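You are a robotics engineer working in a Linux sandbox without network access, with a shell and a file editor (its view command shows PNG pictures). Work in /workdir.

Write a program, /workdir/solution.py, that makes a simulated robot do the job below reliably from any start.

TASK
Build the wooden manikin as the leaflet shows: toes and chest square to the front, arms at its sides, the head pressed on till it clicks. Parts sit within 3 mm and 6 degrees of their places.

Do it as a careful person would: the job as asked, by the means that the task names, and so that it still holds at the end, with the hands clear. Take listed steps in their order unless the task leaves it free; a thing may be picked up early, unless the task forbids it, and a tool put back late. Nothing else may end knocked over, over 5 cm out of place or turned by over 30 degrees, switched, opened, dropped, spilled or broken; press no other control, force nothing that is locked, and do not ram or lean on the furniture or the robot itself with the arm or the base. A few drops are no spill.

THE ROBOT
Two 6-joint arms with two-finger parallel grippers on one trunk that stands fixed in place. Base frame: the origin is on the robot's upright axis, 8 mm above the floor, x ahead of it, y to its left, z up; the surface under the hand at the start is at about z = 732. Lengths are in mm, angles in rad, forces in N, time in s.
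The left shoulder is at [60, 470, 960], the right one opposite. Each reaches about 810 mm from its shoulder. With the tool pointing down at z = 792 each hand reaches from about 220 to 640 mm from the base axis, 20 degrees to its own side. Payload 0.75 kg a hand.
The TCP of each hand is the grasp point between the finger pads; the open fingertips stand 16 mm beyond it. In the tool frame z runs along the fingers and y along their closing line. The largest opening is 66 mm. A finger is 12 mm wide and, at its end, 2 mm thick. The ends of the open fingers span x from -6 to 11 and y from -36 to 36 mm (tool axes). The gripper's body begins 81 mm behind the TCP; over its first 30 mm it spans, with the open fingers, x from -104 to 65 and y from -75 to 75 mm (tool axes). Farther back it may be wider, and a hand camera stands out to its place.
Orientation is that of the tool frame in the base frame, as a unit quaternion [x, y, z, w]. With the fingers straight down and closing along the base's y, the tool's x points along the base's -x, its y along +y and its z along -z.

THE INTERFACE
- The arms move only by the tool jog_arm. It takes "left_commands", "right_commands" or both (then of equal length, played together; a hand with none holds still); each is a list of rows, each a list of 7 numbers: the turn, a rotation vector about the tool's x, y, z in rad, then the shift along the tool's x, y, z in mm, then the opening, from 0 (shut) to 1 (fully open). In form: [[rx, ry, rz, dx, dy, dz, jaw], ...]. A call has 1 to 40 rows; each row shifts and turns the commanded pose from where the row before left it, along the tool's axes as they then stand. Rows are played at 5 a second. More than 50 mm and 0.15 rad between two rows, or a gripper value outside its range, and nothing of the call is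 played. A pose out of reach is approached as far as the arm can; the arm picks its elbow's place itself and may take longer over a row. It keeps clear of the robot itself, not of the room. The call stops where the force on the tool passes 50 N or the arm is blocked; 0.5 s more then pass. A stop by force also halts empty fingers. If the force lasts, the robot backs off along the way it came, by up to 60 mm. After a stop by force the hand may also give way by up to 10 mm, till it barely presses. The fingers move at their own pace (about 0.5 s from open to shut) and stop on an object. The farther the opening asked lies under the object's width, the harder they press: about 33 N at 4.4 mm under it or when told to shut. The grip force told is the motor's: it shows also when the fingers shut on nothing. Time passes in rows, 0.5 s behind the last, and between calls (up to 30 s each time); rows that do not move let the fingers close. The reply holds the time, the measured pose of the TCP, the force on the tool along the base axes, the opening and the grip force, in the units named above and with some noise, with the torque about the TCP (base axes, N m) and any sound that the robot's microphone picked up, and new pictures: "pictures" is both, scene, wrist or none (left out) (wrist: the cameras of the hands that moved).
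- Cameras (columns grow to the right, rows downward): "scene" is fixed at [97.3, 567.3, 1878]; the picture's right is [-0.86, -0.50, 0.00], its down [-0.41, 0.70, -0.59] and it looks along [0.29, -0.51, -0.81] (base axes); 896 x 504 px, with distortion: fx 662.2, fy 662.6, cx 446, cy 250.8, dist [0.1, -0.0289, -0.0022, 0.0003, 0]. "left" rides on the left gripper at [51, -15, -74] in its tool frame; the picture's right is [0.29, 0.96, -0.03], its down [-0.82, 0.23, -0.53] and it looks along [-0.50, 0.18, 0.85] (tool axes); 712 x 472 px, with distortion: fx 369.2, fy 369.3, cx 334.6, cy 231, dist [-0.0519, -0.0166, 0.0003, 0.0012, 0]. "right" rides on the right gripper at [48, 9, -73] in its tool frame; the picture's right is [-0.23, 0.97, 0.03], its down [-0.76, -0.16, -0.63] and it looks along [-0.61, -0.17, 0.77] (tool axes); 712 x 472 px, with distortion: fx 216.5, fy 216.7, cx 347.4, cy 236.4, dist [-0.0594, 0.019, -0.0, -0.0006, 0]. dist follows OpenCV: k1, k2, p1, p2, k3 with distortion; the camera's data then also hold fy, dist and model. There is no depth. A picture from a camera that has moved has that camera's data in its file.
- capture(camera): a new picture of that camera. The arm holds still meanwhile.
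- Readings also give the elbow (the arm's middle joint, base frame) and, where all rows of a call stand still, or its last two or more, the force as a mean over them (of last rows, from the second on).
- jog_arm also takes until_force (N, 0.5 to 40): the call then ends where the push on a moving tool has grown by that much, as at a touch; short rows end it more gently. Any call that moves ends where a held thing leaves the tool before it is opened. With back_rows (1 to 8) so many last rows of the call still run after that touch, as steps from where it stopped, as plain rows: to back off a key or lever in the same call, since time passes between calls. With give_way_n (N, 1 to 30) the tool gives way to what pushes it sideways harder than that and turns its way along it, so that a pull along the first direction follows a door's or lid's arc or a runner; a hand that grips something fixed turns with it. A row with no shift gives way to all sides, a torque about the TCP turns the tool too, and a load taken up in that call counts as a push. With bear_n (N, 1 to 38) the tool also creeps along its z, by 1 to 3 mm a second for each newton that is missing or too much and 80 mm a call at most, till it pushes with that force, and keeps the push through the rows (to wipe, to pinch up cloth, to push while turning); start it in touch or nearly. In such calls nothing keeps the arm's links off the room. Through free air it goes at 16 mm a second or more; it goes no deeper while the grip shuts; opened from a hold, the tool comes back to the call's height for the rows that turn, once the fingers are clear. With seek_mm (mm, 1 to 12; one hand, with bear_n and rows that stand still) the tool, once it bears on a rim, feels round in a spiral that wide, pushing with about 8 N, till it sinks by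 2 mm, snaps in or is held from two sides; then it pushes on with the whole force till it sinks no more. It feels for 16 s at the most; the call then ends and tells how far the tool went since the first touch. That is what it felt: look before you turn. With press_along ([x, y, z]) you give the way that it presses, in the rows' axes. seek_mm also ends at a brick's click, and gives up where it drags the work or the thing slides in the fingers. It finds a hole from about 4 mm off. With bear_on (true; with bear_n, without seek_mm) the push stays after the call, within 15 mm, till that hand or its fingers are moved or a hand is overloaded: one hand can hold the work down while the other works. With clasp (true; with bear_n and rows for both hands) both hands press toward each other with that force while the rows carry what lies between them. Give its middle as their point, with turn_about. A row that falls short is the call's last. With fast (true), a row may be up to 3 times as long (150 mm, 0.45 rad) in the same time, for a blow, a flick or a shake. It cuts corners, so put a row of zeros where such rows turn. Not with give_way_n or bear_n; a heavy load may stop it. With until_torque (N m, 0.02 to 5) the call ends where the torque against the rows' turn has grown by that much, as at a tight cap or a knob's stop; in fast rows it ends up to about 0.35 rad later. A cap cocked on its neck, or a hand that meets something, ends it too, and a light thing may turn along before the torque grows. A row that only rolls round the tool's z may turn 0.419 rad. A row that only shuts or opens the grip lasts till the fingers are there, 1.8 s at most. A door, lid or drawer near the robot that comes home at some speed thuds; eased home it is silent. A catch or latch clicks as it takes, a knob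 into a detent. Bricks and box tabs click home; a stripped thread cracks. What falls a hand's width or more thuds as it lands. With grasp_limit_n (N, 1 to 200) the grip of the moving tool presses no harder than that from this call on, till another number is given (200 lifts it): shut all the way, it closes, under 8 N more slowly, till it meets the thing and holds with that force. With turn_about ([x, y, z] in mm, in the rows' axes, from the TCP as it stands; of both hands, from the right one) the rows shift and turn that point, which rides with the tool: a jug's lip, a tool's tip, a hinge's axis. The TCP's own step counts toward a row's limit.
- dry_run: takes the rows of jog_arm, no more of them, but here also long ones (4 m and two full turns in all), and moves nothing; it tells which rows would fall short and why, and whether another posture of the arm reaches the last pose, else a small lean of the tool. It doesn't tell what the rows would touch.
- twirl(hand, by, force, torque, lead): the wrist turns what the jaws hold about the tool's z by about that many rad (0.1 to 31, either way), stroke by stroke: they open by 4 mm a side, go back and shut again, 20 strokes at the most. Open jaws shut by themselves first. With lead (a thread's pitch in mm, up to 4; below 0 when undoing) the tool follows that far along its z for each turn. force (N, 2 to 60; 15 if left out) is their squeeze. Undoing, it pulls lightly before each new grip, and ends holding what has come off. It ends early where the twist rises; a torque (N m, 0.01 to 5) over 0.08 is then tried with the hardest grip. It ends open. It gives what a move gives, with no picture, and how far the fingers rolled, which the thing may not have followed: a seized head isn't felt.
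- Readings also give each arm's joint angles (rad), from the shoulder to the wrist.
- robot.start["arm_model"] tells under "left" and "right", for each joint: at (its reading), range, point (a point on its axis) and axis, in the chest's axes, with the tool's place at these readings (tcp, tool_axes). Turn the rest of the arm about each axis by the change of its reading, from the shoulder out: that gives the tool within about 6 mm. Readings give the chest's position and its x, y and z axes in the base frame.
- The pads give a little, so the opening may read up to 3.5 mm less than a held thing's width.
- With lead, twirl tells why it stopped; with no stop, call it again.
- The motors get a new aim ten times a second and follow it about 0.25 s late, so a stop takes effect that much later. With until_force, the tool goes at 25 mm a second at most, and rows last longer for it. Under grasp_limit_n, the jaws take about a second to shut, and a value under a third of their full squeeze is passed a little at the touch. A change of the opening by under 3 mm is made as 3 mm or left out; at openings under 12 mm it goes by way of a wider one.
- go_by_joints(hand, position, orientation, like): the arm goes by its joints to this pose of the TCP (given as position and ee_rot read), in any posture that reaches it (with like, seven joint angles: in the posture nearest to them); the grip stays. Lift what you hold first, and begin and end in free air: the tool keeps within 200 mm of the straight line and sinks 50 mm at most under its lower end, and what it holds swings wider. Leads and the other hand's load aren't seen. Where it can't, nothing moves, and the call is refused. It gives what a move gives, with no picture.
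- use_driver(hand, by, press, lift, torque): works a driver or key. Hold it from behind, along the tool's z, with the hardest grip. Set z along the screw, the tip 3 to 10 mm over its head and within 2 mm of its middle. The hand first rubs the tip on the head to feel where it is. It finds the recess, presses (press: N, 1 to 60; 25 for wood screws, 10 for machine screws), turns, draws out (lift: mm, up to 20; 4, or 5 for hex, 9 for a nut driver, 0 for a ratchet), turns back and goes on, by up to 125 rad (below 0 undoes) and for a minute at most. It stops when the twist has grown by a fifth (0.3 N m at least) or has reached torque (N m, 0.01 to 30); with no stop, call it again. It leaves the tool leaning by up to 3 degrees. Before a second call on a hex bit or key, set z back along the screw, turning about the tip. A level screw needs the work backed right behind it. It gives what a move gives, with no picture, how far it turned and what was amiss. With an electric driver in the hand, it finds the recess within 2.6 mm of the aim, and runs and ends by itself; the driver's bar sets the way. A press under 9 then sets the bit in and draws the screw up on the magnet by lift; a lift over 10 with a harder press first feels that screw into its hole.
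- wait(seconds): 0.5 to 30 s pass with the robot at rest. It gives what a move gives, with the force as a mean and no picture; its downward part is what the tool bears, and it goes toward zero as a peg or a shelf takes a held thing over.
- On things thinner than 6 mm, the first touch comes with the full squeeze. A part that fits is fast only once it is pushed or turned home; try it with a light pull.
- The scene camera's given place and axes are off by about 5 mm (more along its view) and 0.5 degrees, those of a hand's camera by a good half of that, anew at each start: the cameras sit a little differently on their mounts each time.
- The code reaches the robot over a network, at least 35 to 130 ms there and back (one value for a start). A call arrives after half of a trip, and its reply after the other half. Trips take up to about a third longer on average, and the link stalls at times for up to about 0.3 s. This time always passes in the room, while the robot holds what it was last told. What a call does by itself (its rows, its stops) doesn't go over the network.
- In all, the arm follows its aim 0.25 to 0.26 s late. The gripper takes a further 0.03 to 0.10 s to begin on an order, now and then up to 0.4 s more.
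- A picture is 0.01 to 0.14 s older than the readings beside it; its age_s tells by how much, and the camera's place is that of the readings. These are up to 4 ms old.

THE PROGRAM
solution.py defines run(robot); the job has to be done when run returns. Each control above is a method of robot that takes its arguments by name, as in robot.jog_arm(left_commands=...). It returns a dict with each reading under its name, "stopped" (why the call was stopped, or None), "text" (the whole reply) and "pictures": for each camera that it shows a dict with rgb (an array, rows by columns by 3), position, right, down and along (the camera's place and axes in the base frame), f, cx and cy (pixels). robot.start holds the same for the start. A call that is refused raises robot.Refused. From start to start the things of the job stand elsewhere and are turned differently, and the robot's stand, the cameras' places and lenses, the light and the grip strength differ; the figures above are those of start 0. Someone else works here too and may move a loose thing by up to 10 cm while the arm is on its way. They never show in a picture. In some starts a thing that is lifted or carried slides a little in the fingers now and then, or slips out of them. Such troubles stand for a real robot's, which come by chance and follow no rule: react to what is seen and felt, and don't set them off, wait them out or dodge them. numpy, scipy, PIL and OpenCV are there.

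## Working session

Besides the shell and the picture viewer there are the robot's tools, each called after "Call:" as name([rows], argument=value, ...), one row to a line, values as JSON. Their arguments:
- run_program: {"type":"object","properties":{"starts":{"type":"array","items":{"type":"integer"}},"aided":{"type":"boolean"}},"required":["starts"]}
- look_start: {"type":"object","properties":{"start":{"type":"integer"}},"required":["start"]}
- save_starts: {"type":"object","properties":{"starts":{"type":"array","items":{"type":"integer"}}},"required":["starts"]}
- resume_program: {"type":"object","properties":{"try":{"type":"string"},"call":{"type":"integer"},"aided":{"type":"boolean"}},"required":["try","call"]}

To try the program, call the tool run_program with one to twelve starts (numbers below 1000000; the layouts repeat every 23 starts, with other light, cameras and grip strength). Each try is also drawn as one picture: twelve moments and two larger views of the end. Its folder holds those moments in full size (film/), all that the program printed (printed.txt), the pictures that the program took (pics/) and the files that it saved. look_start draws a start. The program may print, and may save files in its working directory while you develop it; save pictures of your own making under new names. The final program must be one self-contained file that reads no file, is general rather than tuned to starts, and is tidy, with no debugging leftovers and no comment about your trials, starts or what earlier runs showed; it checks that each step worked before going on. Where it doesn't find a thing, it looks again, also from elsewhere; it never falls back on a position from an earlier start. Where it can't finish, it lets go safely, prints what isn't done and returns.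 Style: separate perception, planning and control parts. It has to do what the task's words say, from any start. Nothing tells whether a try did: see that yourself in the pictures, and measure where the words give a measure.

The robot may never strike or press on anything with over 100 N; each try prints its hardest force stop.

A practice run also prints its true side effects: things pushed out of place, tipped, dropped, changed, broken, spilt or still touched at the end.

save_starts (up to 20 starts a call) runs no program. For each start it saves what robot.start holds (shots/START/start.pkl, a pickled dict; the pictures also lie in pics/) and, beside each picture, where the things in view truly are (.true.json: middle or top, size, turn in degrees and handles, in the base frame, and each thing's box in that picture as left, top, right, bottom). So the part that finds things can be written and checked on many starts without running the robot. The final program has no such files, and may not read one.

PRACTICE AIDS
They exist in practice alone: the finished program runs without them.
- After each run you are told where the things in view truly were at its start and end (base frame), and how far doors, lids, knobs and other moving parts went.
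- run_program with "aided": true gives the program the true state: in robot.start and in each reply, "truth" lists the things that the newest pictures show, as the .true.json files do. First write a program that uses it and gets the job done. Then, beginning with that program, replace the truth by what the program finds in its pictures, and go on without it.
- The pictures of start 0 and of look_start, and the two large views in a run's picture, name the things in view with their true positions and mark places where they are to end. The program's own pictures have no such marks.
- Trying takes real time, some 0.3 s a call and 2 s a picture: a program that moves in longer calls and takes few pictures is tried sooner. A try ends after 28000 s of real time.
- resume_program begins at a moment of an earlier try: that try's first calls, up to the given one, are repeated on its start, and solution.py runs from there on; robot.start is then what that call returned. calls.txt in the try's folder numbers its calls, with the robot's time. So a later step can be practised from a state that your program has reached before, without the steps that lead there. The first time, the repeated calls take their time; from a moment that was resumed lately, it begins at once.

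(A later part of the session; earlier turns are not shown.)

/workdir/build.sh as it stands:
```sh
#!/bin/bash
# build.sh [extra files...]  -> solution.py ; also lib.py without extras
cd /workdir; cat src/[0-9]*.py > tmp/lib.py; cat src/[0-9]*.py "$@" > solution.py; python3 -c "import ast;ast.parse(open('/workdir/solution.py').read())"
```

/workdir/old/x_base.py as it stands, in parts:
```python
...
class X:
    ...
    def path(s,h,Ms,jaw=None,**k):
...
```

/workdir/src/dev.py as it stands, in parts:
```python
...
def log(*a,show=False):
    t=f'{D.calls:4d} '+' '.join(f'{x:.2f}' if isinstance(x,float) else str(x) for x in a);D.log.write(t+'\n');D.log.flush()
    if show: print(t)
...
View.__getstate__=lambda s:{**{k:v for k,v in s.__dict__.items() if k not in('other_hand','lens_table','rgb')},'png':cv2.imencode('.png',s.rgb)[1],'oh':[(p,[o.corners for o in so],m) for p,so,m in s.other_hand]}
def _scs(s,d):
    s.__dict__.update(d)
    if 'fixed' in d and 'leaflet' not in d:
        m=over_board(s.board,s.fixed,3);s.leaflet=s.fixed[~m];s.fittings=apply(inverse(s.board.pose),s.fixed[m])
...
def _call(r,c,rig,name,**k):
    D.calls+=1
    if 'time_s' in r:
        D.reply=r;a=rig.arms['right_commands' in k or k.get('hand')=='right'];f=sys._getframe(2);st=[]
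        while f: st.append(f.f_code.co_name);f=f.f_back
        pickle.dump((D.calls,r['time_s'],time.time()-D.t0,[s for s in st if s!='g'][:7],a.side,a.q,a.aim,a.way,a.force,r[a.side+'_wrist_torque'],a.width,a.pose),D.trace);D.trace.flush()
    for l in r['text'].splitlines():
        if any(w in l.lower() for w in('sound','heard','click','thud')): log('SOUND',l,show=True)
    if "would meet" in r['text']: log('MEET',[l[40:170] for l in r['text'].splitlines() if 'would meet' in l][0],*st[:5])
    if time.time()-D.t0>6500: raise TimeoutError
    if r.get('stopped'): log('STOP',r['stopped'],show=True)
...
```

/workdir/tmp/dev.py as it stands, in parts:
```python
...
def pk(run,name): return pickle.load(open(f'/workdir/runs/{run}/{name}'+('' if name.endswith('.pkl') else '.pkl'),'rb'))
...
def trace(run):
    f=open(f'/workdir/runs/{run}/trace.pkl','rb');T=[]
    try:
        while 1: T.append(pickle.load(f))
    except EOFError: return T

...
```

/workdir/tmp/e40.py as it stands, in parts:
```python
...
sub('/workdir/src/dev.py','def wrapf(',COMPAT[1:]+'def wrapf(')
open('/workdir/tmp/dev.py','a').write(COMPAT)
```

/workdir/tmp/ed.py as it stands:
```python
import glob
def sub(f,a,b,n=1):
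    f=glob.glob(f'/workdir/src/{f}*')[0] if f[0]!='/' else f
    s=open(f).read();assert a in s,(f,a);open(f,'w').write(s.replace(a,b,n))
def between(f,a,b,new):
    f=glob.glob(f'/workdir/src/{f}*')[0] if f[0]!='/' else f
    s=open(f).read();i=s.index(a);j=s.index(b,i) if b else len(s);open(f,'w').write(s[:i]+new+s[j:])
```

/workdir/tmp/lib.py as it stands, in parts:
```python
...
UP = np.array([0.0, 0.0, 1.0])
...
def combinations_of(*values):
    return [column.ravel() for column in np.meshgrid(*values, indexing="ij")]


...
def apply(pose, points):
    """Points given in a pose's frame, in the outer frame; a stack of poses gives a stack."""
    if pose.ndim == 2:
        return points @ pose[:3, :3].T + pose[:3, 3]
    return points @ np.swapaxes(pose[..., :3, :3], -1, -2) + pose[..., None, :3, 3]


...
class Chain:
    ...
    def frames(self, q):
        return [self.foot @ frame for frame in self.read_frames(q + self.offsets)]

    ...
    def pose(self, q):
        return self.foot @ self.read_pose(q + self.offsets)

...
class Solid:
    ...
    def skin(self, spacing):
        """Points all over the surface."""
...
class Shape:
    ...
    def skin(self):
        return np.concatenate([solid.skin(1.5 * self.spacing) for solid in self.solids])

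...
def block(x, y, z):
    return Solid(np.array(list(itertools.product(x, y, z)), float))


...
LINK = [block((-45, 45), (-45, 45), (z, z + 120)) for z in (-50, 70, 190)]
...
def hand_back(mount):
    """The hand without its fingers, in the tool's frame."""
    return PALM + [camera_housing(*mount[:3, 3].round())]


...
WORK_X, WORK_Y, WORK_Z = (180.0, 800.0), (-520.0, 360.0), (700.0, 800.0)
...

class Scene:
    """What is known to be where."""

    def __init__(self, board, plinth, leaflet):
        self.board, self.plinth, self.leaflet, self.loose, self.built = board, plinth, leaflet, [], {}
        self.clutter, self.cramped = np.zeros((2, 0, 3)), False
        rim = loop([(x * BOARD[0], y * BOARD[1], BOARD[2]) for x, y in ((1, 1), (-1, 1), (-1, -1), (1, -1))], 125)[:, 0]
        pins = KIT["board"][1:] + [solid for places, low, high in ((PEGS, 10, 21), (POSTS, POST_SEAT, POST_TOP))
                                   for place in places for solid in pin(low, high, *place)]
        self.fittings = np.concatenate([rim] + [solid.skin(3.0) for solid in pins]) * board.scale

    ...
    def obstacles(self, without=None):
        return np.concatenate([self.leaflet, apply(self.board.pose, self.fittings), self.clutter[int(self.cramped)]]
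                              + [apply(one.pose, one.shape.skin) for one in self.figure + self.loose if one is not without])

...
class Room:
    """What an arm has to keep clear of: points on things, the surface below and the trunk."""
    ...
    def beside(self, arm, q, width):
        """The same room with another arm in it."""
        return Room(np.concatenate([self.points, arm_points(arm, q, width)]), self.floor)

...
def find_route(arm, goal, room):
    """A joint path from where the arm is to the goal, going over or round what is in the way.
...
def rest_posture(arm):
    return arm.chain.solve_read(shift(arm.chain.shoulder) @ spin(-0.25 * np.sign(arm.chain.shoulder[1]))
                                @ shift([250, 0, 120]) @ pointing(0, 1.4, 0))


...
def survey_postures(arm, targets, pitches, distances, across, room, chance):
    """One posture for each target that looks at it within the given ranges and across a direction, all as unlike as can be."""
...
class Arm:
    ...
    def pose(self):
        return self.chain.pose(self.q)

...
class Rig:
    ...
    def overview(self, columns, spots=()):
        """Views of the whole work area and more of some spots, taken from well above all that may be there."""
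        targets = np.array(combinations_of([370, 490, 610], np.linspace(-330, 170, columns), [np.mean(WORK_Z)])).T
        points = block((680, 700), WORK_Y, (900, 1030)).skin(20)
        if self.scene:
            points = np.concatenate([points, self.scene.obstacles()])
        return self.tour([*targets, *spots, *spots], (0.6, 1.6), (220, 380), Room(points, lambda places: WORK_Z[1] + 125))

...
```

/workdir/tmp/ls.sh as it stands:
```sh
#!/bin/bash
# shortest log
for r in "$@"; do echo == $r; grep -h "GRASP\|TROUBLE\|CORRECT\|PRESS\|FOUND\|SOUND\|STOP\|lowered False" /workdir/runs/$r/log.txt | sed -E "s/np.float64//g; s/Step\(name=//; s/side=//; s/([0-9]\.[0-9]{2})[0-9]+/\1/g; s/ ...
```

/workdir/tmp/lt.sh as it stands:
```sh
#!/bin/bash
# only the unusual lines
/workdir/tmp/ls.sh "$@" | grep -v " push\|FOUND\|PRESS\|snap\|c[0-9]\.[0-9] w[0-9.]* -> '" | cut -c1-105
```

View /workdir/tmp/m1.png

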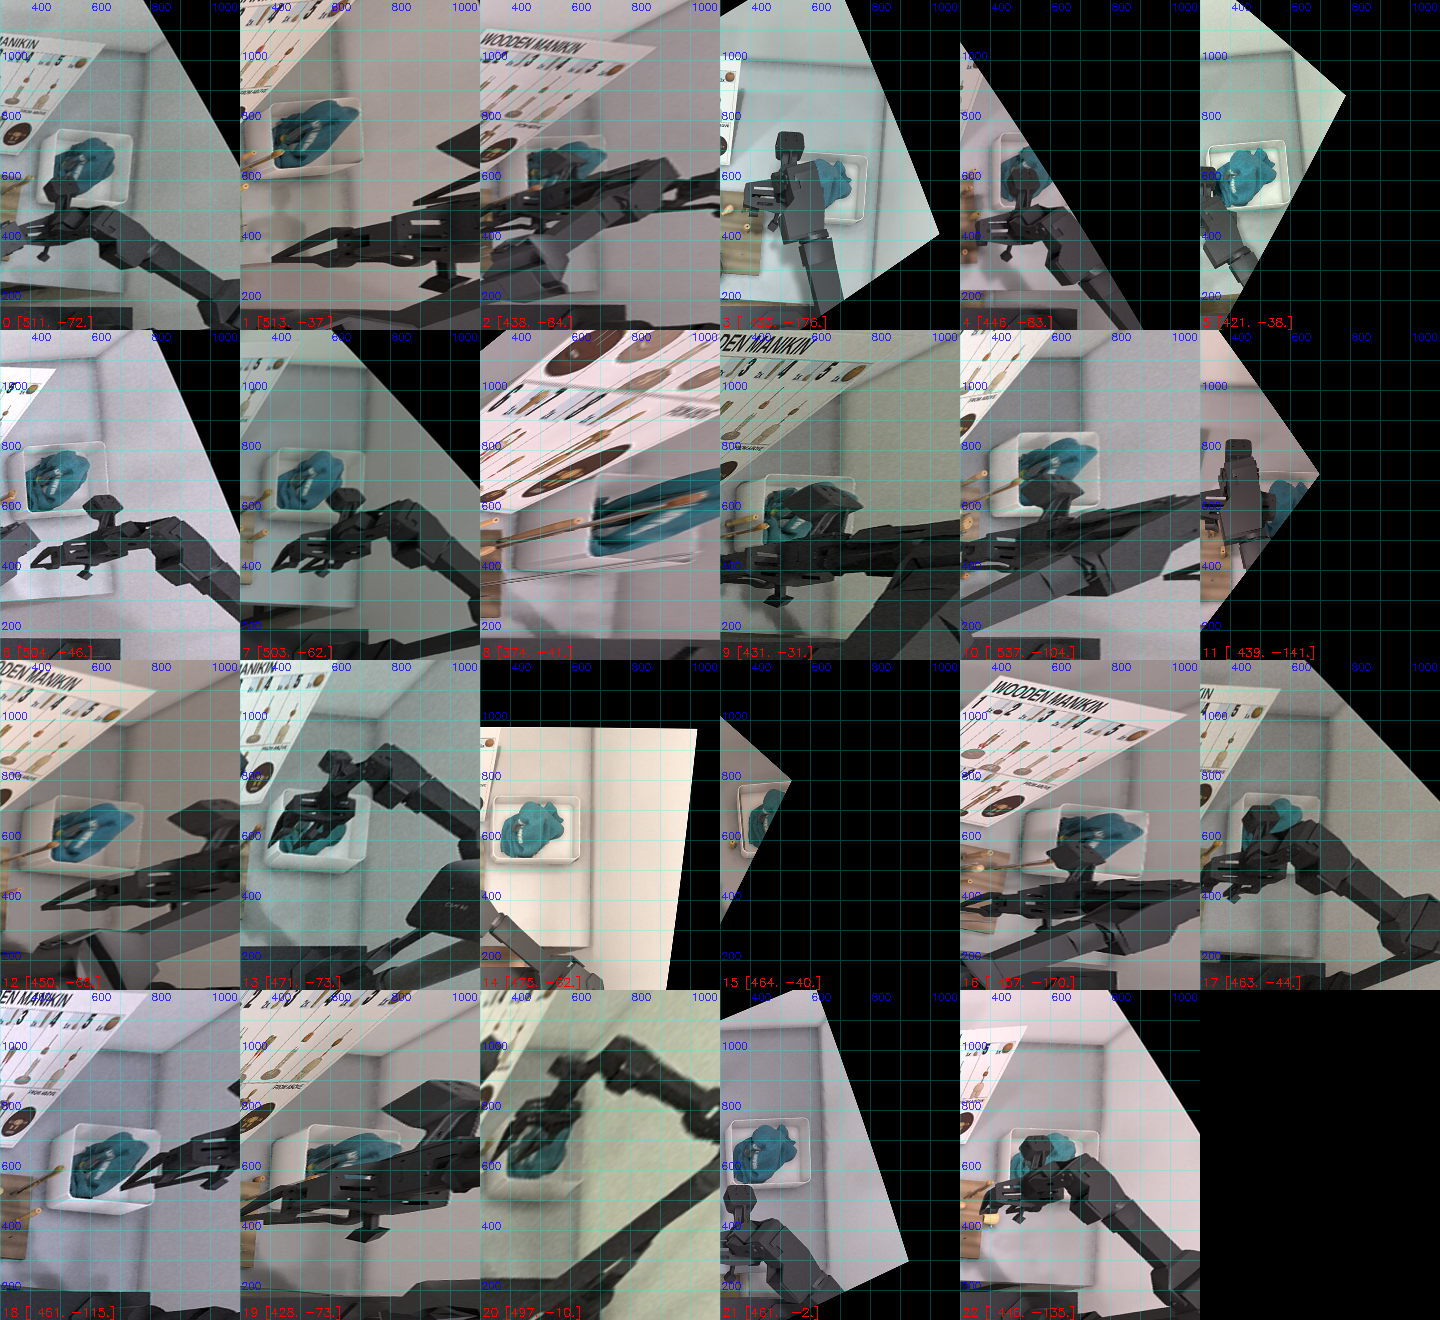

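```bash
cd /workdir/tmp; cat > e65.py <<'E'
from dev import *
for d in sorted(glob.glob('../runs/05[5-7]*')+glob.glob('../runs/06[0-2]*')):
    run=os.path.basename(d)
    try: j=pk(run,'scene')
    except Exception: continue
    arm=j.rig.arms[1];b=j.scene.board;R=[]
    for t in trace(run):
        if t[4]=='right':
            u,f,T=arm.chain.frames(t[5])
            yl=min(apply(p,s.corners)[:,1].min() for p in(u,f) for s in LINK);yh=min(apply(T,s.corners)[:,1].min() for s in hand_back(arm.mount))
            R.append((round(min(yl,yh)),round(yl),round(yh),round(apply(f,UP*arm.chain.fore)[1]),t[0],'/'.join(x for x in t[3][3:7])))
    R.sort();w=b.pose[1,3]-600
    print(run,'wall',round(w),'n<',sum(r[0]<w for r in R),*R[:3])
E
python3 e65.py
```

```text
055_start235 wall -639 n< 0 (-592, -583, -592, -533, 634, 'tour/overview/take_stock/advance') (-587, -580, -587, -532, 640, 'tour/overview/take_stock/advance') (-580, -579, -580, -528, 91, 'tour/overview/explore/advance')
055_start237 wall -661 n< 0 (-580, -577, -580, -527, 91, 'tour/overview/explore/advance') (-560, -560, -349, -278, 61, 'tour/overview/explore/advance') (-552, -552, -293, -154, 488, 'go/look_at/reach/grasp')
055_start239 wall -627 n< 0 (-576, -576, -576, -526, 91, 'tour/overview/explore/advance') (-559, -559, -344, -277, 61, 'tour/overview/explore/advance') (-551, -551, -272, -135, 326, 'go/look_at/reach/grasp')
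055_start240 wall -701 n< 0 (-607, -607, -597, -552, 148, 'tour/side_views/explore/advance') (-588, -588, -401, -344, 154, 'tour/side_views/explore/advance') (-580, -578, -580, -528, 92, 'tour/overview/explore/advance')
056_start241 wall -745 n< 0 (-613, -608, -613, -555, 150, 'tour/side_views/explore/advance') (-603, -603, -593, -544, 147, 'tour/side_views/explore/advance') (-583, -583, -384, -317, 165, 'tour/side_views/explore/advance')
056_start242 wall -669 n< 0 (-649, -635, -649, -586, 571, 'tour/overview/take_stock/advance') (-635, -614, -635, -566, 746, 'tour/overview/take_stock/advance') (-603, -601, -603, -554, 547, 'tour/overview/take_stock/advance')
056_start247 wall -646 n< 0 (-573, -569, -573, -519, 91, 'tour/overview/explore/advance') (-555, -555, -345, -270, 61, 'tour/overview/explore/advance') (-554, -554, -399, -351, 174, 'tour/side_views/explore/advance')
056_start271 wall -713 n< 0 (-581, -581, -368, -308, 156, 'tour/side_views/explore/advance') (-573, -566, -573, -517, 91, 'tour/overview/explore/advance') (-570, -570, -488, -387, 291, 'tour/overview/take_stock/advance')
057_start249 wall -675 n< 0 (-581, -581, -463, -402, 150, 'tour/side_views/explore/advance') (-581, -576, -581, -526, 91, 'tour/overview/explore/advance') (-559, -559, -348, -275, 61, 'tour/overview/explore/advance')
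057_start250 wall -609 n< 3 (-634, -622, -634, -573, 725, 'tour/overview/take_stock/advance') (-631, -616, -631, -569, 664, 'tour/overview/take_stock/advance') (-623, -612, -623, -559, 567, 'tour/overview/take_stock/advance')
057_start251 wall -602 n< 0 (-589, -589, -589, -538, 91, 'tour/overview/explore/advance') (-564, -564, -408, -360, 171, 'tour/side_views/explore/advance') (-560, -560, -315, -257, 846, 'go/reach/grasp/hand_over')
057_start252 wall -736 n< 0 (-655, -640, -655, -592, 217, 'tour/overview/take_stock/advance') (-641, -632, -641, -579, 818, 'tour/overview/take_stock/advance') (-606, -606, -592, -546, 150, 'tour/side_views/explore/advance')
060_start249 wall -675 n< 0 (-598, -598, -376, -314, 817, 'go/look_at/reach/grasp') (-598, -598, -376, -314, 820, 'grasp/hand_over/deliver/fetch') (-584, -584, -394, -337, 812, 'go/look_at/watch/hand_over')
060_start250 wall -608 n< 1 (-624, -613, -624, -560, 648, 'tour/overview/take_stock/advance') (-608, -592, -608, -546, 633, 'tour/overview/take_stock/advance') (-592, -592, -456, -349, 903, 'tour/overview/take_stock/advance')
060_start252 wall -735 n< 0 (-627, -626, -627, -572, 712, 'go/reach/grasp/fetch') (-625, -602, -625, -551, 680, 'tour/overview/take_stock/advance') (-621, -620, -621, -566, 715, 'reach/grasp/fetch/advance')
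060_start253 wall -677 n< 0 (-586, -586, -366, -306, 138, 'tour/side_views/explore/advance') (-578, -567, -578, -520, 999, 'tour/overview/take_stock/advance') (-576, -576, -442, -381, 162, 'tour/side_views/explore/advance')
061_start277 wall -637 n< 0 (-581, -581, -577, -526, 171, 'tour/side_views/explore/advance') (-581, -581, -335, -279, 774, 'go/look_at/watch/hand_over') (-577, -575, -577, -525, 91, 'tour/overview/explore/advance')
061_start280 wall -682 n< 0 (-630, -630, -620, -572, 141, 'tour/side_views/explore/advance') (-576, -576, -360, -296, 162, 'tour/side_views/explore/advance') (-575, -570, -575, -521, 91, 'tour/overview/explore/advance')
061_start284 wall -641 n< 0 (-592, -592, -580, -535, 150, 'tour/side_views/explore/advance') (-578, -578, -340, -281, 850, 'tour/inspect/advance/work') (-573, -569, -573, -519, 91, 'tour/overview/explore/advance')
061_start290 wall -661 n< 0 (-576, -574, -576, -524, 91, 'tour/overview/explore/advance') (-562, -562, -291, -241, 885, 'go/look_at/watch/hand_over') (-558, -558, -345, -274, 61, 'tour/overview/explore/advance')
062_start278 wall -680 n< 0 (-620, -612, -620, -564, 543, 'tour/overview/take_stock/advance') (-586, -586, -581, -529, 171, 'tour/side_views/explore/advance') (-584, -584, -573, -528, 147, 'tour/side_views/explore/advance')
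062_start279 wall -776 n< 0 (-731, -731, -712, -670, 147, 'tour/side_views/explore/advance') (-689, -689, -674, -626, 174, 'tour/side_views/explore/advance') (-643, -642, -643, -593, 171, 'tour/side_views/explore/advance')
062_start282 wall -648 n< 0 (-631, -631, -616, -572, 159, 'tour/side_views/explore/advance') (-588, -588, -366, -304, 883, 'go/look_at/watch/hand_over') (-588, -588, -351, -289, 891, 'go/look_at/reach/grasp')
062_start289 wall -669 n< 2 (-729, -729, -706, -667, 144, 'tour/side_views/explore/advance') (-728, -728, -704, -665, 141, 'tour/side_views/explore/advance') (-606, -596, -606, -545, 197, 'tour/overview/take_stock/advance')
```

```bash
cd /workdir/tmp; python3 - <<'E'
from ed import *
sub('34','''class Scene:
    """What is known to be where."""
''','''def side_wall(board_y=-10.0):
    """Points on the wall at the table's right end, as near to the board's middle as it may be."""
    return np.array(combinations_of(np.arange(0, 900, 20), [board_y - 595], np.arange(WORK_Z[0], 1450, 20))).T


class Scene:
    """What is known to be where."""
''')
sub('34','''        self.clutter, self.cramped = np.zeros((2, 0, 3)), False
''','''        self.clutter, self.cramped, self.wall = np.zeros((2, 0, 3)), False, side_wall(board.pose[1, 3])
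''')
sub('34','np.concatenate([self.leaflet, apply(self.board.pose, self.fittings)','np.concatenate([self.leaflet, self.wall, apply(self.board.pose, self.fittings)')
sub('50','''        points = block((680, 700), WORK_Y, (900, 1030)).skin(20)
        if self.scene:
            points = np.concatenate([points, self.scene.obstacles()])
''','''        points = np.concatenate([block((680, 700), WORK_Y, (900, 1030)).skin(20), self.scene.obstacles() if self.scene else side_wall()])
''')
sub('dev','''    if "would meet" in r['text']''','''    for l in r['text'].splitlines():
        if 'leant' in l: log('LEANT',l,*st[:7],show=True)
    if "would meet" in r['text']''')
for f in('dev','/workdir/tmp/dev.py'):
    sub(f,'''def _scs(s,d):
    s.__dict__.update(d)
''','''def _scs(s,d):
    s.__dict__.update(d);s.__dict__.setdefault('wall',side_wall(s.board.pose[1,3]))
''')
E
cd ..; ./build.sh src/dev.py; cd tmp; cat > e66.py <<'E'
from dev import *
for run in ['060_start250','057_start251','062_start289']:
    j=pk(run,'scene');rig=j.rig;sc=j.scene
    for a in rig.arms: a.q=rest_posture(a);a.width=66
    a=rig.arms[1]
    for name,pts in(('blind',side_wall()),('scene',sc.obstacles())):
        targets = np.array(combinations_of([370, 490, 610], np.linspace(-330, 170, 5), [np.mean(WORK_Z)])).T
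        room=Room(np.concatenate([block((680, 700), WORK_Y, (900, 1030)).skin(20),pts]),lambda p:WORK_Z[1]+125).beside(rig.arms[0],rig.arms[0].q,66)
        t=time.time();Q=survey_postures(a,targets,(0.6,1.6),(220,380),(0,0,0),room,rig.chance);n=0;lo=0
        for q in Q:
            try:
                P=find_route(a,q,room);n+=1;a.q=q;u,f,T=a.chain.frames(P)
                lo=min(lo,min(apply(p,s.corners)[...,1].min() for p,S in((u,LINK),(f,LINK),(T,hand_back(a.mount))) for s in S))
            except NoWay: pass
        a.q=rest_posture(a)
        print(run,name,len(Q),n,round(lo),round(time.time()-t,1))
E
python3 e66.py
```

```text
060_start250 blind 15 15 -580 0.1
060_start250 scene 15 15 -574 0.1
057_start251 blind 15 15 -587 0.1
057_start251 scene 15 15 -555 0.1
062_start289 blind 15 15 -575 0.1
062_start289 scene 15 15 -599 0.1
```

Call:
run_program(starts=[291,292,296,298])

```text
start 291: the program ran to its end; ended at 2434 s after 1290 calls; force stops 0; side effects: none; picture: runs/064_start291/film.png
truly, at the start (base frame, mm): manikin plinth middle [324.0, -135.0, 807.0], turned -159.0 degrees; manikin shin middle [621.0, 125.0, 750.0], turned -58.0 degrees; manikin thigh middle [416.0, 129.0, 769.0], turned 53.0 degrees; manikin shin middle [396.0, 45.0, 768.0], turned -156.0 degrees; manikin thigh middle [569.0, -337.0, 759.0], turned 114.0 degrees; hip block middle [284.0, 185.0, 782.0], turned 121.0 degrees; waist ball middle [357.0, 160.0, 748.0], turned -7.0 degrees; chest block middle [519.0, 67.0, 764.0], turned 115.0 degrees; manikin arm middle [514.0, 168.0, 804.0], turned -80.0 degrees; manikin arm middle [557.0, -200.0, 804.0], turned -80.0 degrees; manikin head middle [548.0, -140.0, 751.0], turned 121.0 degrees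; manikin board middle [464.0, -40.0, 796.0], turned -81.0 degrees
truly, at the end (base frame, mm): manikin plinth middle [395.0, -77.0, 810.0], turned -159.0 degrees; manikin shin middle [402.0, -63.0, 784.0], turned -160.0 degrees; manikin thigh middle [385.0, -81.0, 838.0], turned 10.0 degrees; manikin shin middle [381.0, -71.0, 784.0], turned -159.0 degrees; manikin thigh middle [406.0, -73.0, 838.0], turned 173.0 degrees; hip block middle [395.0, -77.0, 915.0], turned 23.0 degrees; waist ball middle [395.0, -77.0, 902.0], turned -73.0 degrees; chest block middle [395.0, -77.0, 931.0], turned 20.0 degrees; manikin arm middle [366.0, -87.0, 894.0], turned -161.0 degrees; manikin arm middle [424.0, -66.0, 894.0], turned 22.0 degrees; manikin head middle [395.0, -77.0, 974.0], turned -56.0 degrees; folded teal t-shirt middle [567.0, 380.0, 782.0]; folded teal t-shirt middle [570.0, 374.0, 762.0]; folded teal t-shirt middle [572.0, 383.0, 742.0]
 469 INSPECTED True shin+ 0.0, shin- -1.3 
1032 SOUND heard: snap
1290 INSPECTED True arm+ -2.7, arm- 0.5, chest -1.7, shin+ -0.3, shin- -0.7 
done: the manikin is built and its head has clicked
1290 END 4344s

start 292: the program ran to its end; ended at 1687 s after 952 calls; force stops 0; side effects: none; picture: runs/064_start292/film.png
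truly, at the start (base frame, mm): manikin plinth middle [333.0, -163.0, 818.0], turned -179.0 degrees; manikin shin middle [436.0, -216.0, 772.0], turned -152.0 degrees; manikin thigh middle [586.0, -105.0, 773.0], turned 47.0 degrees; manikin shin middle [362.0, -6.0, 772.0], turned -53.0 degrees; manikin thigh middle [543.0, -263.0, 773.0], turned 58.0 degrees; hip block middle [485.0, -170.0, 798.0], turned -89.0 degrees; waist ball middle [556.0, -226.0, 752.0], turned -111.0 degrees; chest block middle [402.0, 127.0, 747.0], turned 164.0 degrees; manikin arm middle [585.0, 20.0, 811.0], turned -101.0 degrees; manikin arm middle [491.0, -364.0, 811.0], turned -101.0 degrees; manikin head middle [468.0, -285.0, 766.0], turned 2.0 degrees; manikin board middle [457.0, -170.0, 802.0], turned -101.0 degrees; teal t-shirt middle [570.0, -613.0, 771.0], its own corners (two of the hem, then the upper outer ends) [[510.0, -610.0, 740.0], [564.0, -610.0, 740.0], [594.0, -717.0, 740.0], [529.0, -531.0, 740.0]], the middle of its top edge [654.0, -631.0, 742.0], 19% lying open; shirt basket middle [567.0, -624.0, 767.0], turned -96.0 degrees
truly, at the end (base frame, mm): manikin plinth middle [366.0, -136.0, 818.0], turned -179.0 degrees; manikin shin middle [354.0, -125.0, 790.0], turned -178.0 degrees; manikin thigh middle [378.0, -136.0, 847.0], turned -7.0 degrees; manikin shin middle [379.0, -124.0, 790.0], turned 180.0 degrees; manikin thigh middle [354.0, -136.0, 847.0], turned 53.0 degrees; hip block middle [367.0, -136.0, 930.0], turned -179.0 degrees; waist ball middle [367.0, -136.0, 916.0], turned -118.0 degrees; chest block middle [367.0, -136.0, 947.0], turned 2.0 degrees; manikin arm middle [400.0, -135.0, 908.0], turned 1.0 degrees; manikin arm middle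 [334.0, -137.0, 908.0], turned 179.0 degrees; manikin head middle [367.0, -136.0, 994.0], turned 123.0 degrees; manikin board middle [457.0, -170.0, 802.0], turned -101.0 degrees
 375 INSPECTED True shin+ 1.1, shin- -1.0 
 887 SOUND heard: snap
 952 INSPECTED True arm+ -2.4, arm- -0.7, chest 0.8, shin+ 0.7, shin- -1.1 
done: the manikin is built and its head has clicked
 952 END 2645s

start 296: the program ran to its end; ended at 1966 s after 1069 calls; force stops 0; side effects: none; picture: runs/064_start296/film.png
truly, at the start (base frame, mm): manikin plinth middle [448.0, -10.0, 832.0], turned -103.0 degrees; manikin shin middle [491.0, 79.0, 785.0], turned -5.0 degrees; manikin thigh middle [501.0, 230.0, 786.0], turned 1.0 degrees; manikin shin middle [321.0, -79.0, 754.0], turned -8.0 degrees; manikin thigh middle [545.0, -247.0, 786.0], turned -38.0 degrees; hip block middle [385.0, 234.0, 812.0], turned -164.0 degrees; waist ball middle [355.0, 154.0, 754.0], turned -128.0 degrees; chest block middle [613.0, -182.0, 781.0], turned -92.0 degrees; manikin arm middle [600.0, 202.0, 825.0], turned -93.0 degrees; manikin arm middle [560.0, -203.0, 825.0], turned -93.0 degrees; manikin head middle [525.0, -190.0, 767.0], turned 32.0 degrees; manikin board middle [497.0, -10.0, 816.0], turned -93.0 degrees
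truly, at the end (base frame, mm): manikin plinth middle [447.0, -10.0, 832.0], turned -103.0 degrees; manikin shin middle [433.0, -19.0, 803.0], turned -103.0 degrees; manikin thigh middle [450.0, 2.0, 862.0], turned -135.0 degrees; manikin shin middle [439.0, 5.0, 803.0], turned -104.0 degrees; manikin thigh middle [445.0, -22.0, 862.0], turned -58.0 degrees; hip block middle [448.0, -10.0, 947.0], turned 77.0 degrees; waist ball middle [447.0, -10.0, 932.0], turned 147.0 degrees; chest block middle [448.0, -10.0, 965.0], turned -103.0 degrees; manikin arm middle [440.0, -44.0, 925.0], turned -103.0 degrees; manikin arm middle [455.0, 23.0, 925.0], turned 79.0 degrees; manikin head middle [448.0, -10.0, 1012.0], turned 167.0 degrees
 348 INSPECTED True shin+ -0.2, shin- -1.9 
 944 SOUND heard: snap
1069 INSPECTED True arm+ -0.9, arm- 0.2, chest 0.5, shin+ 0.1, shin- -1.6 
done: the manikin is built and its head has clicked
1069 END 3155s

start 298: the program ran to its end; ended at 1793 s after 1026 calls; force stops 0; side effects: none; picture: runs/064_start298/film.png
truly, at the start (base frame, mm): manikin plinth middle [299.0, -104.0, 821.0], turned -75.0 degrees; manikin shin middle [543.0, -211.0, 780.0], turned -143.0 degrees; manikin thigh middle [451.0, 87.0, 781.0], turned 156.0 degrees; manikin shin middle [438.0, -237.0, 780.0], turned 87.0 degrees; manikin thigh middle [361.0, -236.0, 781.0], turned -38.0 degrees; hip block middle [603.0, 35.0, 795.0], turned 82.0 degrees; waist ball middle [444.0, -76.0, 761.0], turned 79.0 degrees; chest block middle [430.0, -393.0, 756.0], turned -4.0 degrees; manikin arm middle [548.0, 57.0, 817.0], turned -95.0 degrees; manikin arm middle [497.0, -314.0, 817.0], turned -95.0 degrees; manikin head middle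 [472.0, -284.0, 764.0], turned 17.0 degrees; manikin board middle [446.0, -135.0, 809.0], turned -95.0 degrees; teal t-shirt middle [596.0, -551.0, 781.0], its own corners (two of the hem, then the upper outer ends) [[536.0, -551.0, 750.0], [590.0, -548.0, 749.0], [626.0, -653.0, 749.0], [550.0, -471.0, 749.0]], the middle of its top edge [681.0, -564.0, 751.0], 19% lying open; shirt basket middle [593.0, -562.0, 772.0], turned -92.0 degrees; folded teal t-shirt middle [682.0, 280.0, 794.0]; folded teal t-shirt middle [677.0, 276.0, 774.0]
truly, at the end (base frame, mm): manikin plinth middle [350.0, -112.0, 823.0], turned -75.0 degrees; manikin shin middle [343.0, -125.0, 797.0], turned -74.0 degrees; manikin thigh middle [348.0, -101.0, 851.0], turned 64.0 degrees; manikin shin middle [337.0, -104.0, 797.0], turned -74.0 degrees; manikin thigh middle [353.0, -122.0, 851.0], turned -119.0 degrees; hip block middle [350.0, -112.0, 929.0], turned 105.0 degrees; waist ball middle [350.0, -111.0, 916.0], turned 102.0 degrees; chest block middle [350.0, -112.0, 945.0], turned 105.0 degrees; manikin arm middle [358.0, -142.0, 908.0], turned -75.0 degrees; manikin arm middle [342.0, -81.0, 908.0], turned 104.0 degrees; manikin head middle [350.0, -111.0, 989.0], turned -89.0 degrees; teal t-shirt middle [596.0, -551.0, 781.0], its own corners (two of the hem, then the upper outer ends) [[536.0, -551.0, 750.0], [590.0, -548.0, 749.0], [626.0, -653.0, 749.0], [550.0, -471.0, 749.0]], the middle of its top edge [681.0, -564.0, 751.0], 19% lying open
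 370 INSPECTED True shin+ 0.9, shin- 0.9 
 894 SOUND heard: snap
1026 INSPECTED True arm+ -0.9, arm- -1.6, chest -0.3, shin+ 1.1, shin- 0.6 
done: the manikin is built and its head has clicked
1026 END 3089s
```

```bash
cd /workdir/tmp; cp ../solution.py ../old/sol_064.py; rm -rf ../old/src_064; cp -r ../src ../old/src_064; ./lt.sh 064_start291 064_start292 064_start296 064_start298 | cut -c1-220; grep "TROUBLE\|LEANT\|MEET" ../runs/064*/log.txt | cut -c1-330; cd ..; ./build.sh; python3 -m pyflakes solution.py 2>&1 | head; grep -n "print(\|open(\|pickle\|truth" solution.py; wc solution.py; awk 'length>140' solution.py | wc -l
```

```text
== 064_start291
 182 G plinth right c0.6 w25.2 -> [ 53.16 -114.49 10. ]
 231 G plinth right c0.8 w25.2 -> [ 29.17 -81.3 10. ]
 350 G shin left c25.9 w22.2 -> None
 584 G hip right c10.6 w28.1 -> 'hip', 0)
 636 G waist left c10.3 w20.1 -> 'waist', 0)
 701 G chest left c9.4 w26.2 -> ((-156.24), (-84.04), 10.0)
 811 G arm left c13.9 w13.8 -> None
 904 G arm right c11.0 w13.8 -> 'arm', -1)
 977 G head right c24.3 w24.3 -> 'head', 0)
1101 CORRECT chest 0 h-0.3 a0.3 turn-4.6 tilt0.2 
1178 CORRECT arm 1 h0.3 a0.6 turn-13.3 tilt4.1 
1205 CORRECT arm -1 h0.1 a0.7 turn6.9 tilt4.0 
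== 064_start292
 180 G plinth right c0.0 w26.9 -> [-15.21 -95.91 10. ]
 667 G arm right c14.0 w10.7 -> 'arm', -1)
 792 G head right c13.4 w25.6 -> None
== 064_start296
 644 G arm left c14.3 w15.1 -> None
 742 G arm right c14.8 w12.6 -> None
 834 G head right c19.6 w26.4 -> ((147.57), (-97.81), 10.0)
1006 CORRECT arm -1 h0.6 a0.6 turn-3.1 tilt3.9 
== 064_start298
 180 G plinth right c0.1 w25.4 -> [ -14.94 -102.48 10. ]
 495 G hip left c22.0 w3.2 -> 'hip', 0)
 611 G chest right c13.1 w33.7 -> None
 959 CORRECT arm 1 h0.3 a0.6 turn-2.8 tilt4.0 
python3.13: No module named pyflakes
272:        """How far points are outside; near edges it tells a little less than the truth."""
1258:    def is_open(start, end, care):
1266:        if is_open(outward[-1][-1], inward[-1][-1], care):
1273:            if len(way) < 3 and is_open(way[-1], via, care):
2618:                print("trouble:", trouble)
2634:    print("not done: " + "; ".join(undone) if undone else "done: the manikin is built and its head has clicked")
  2636  15522 130906 solution.py
6
```

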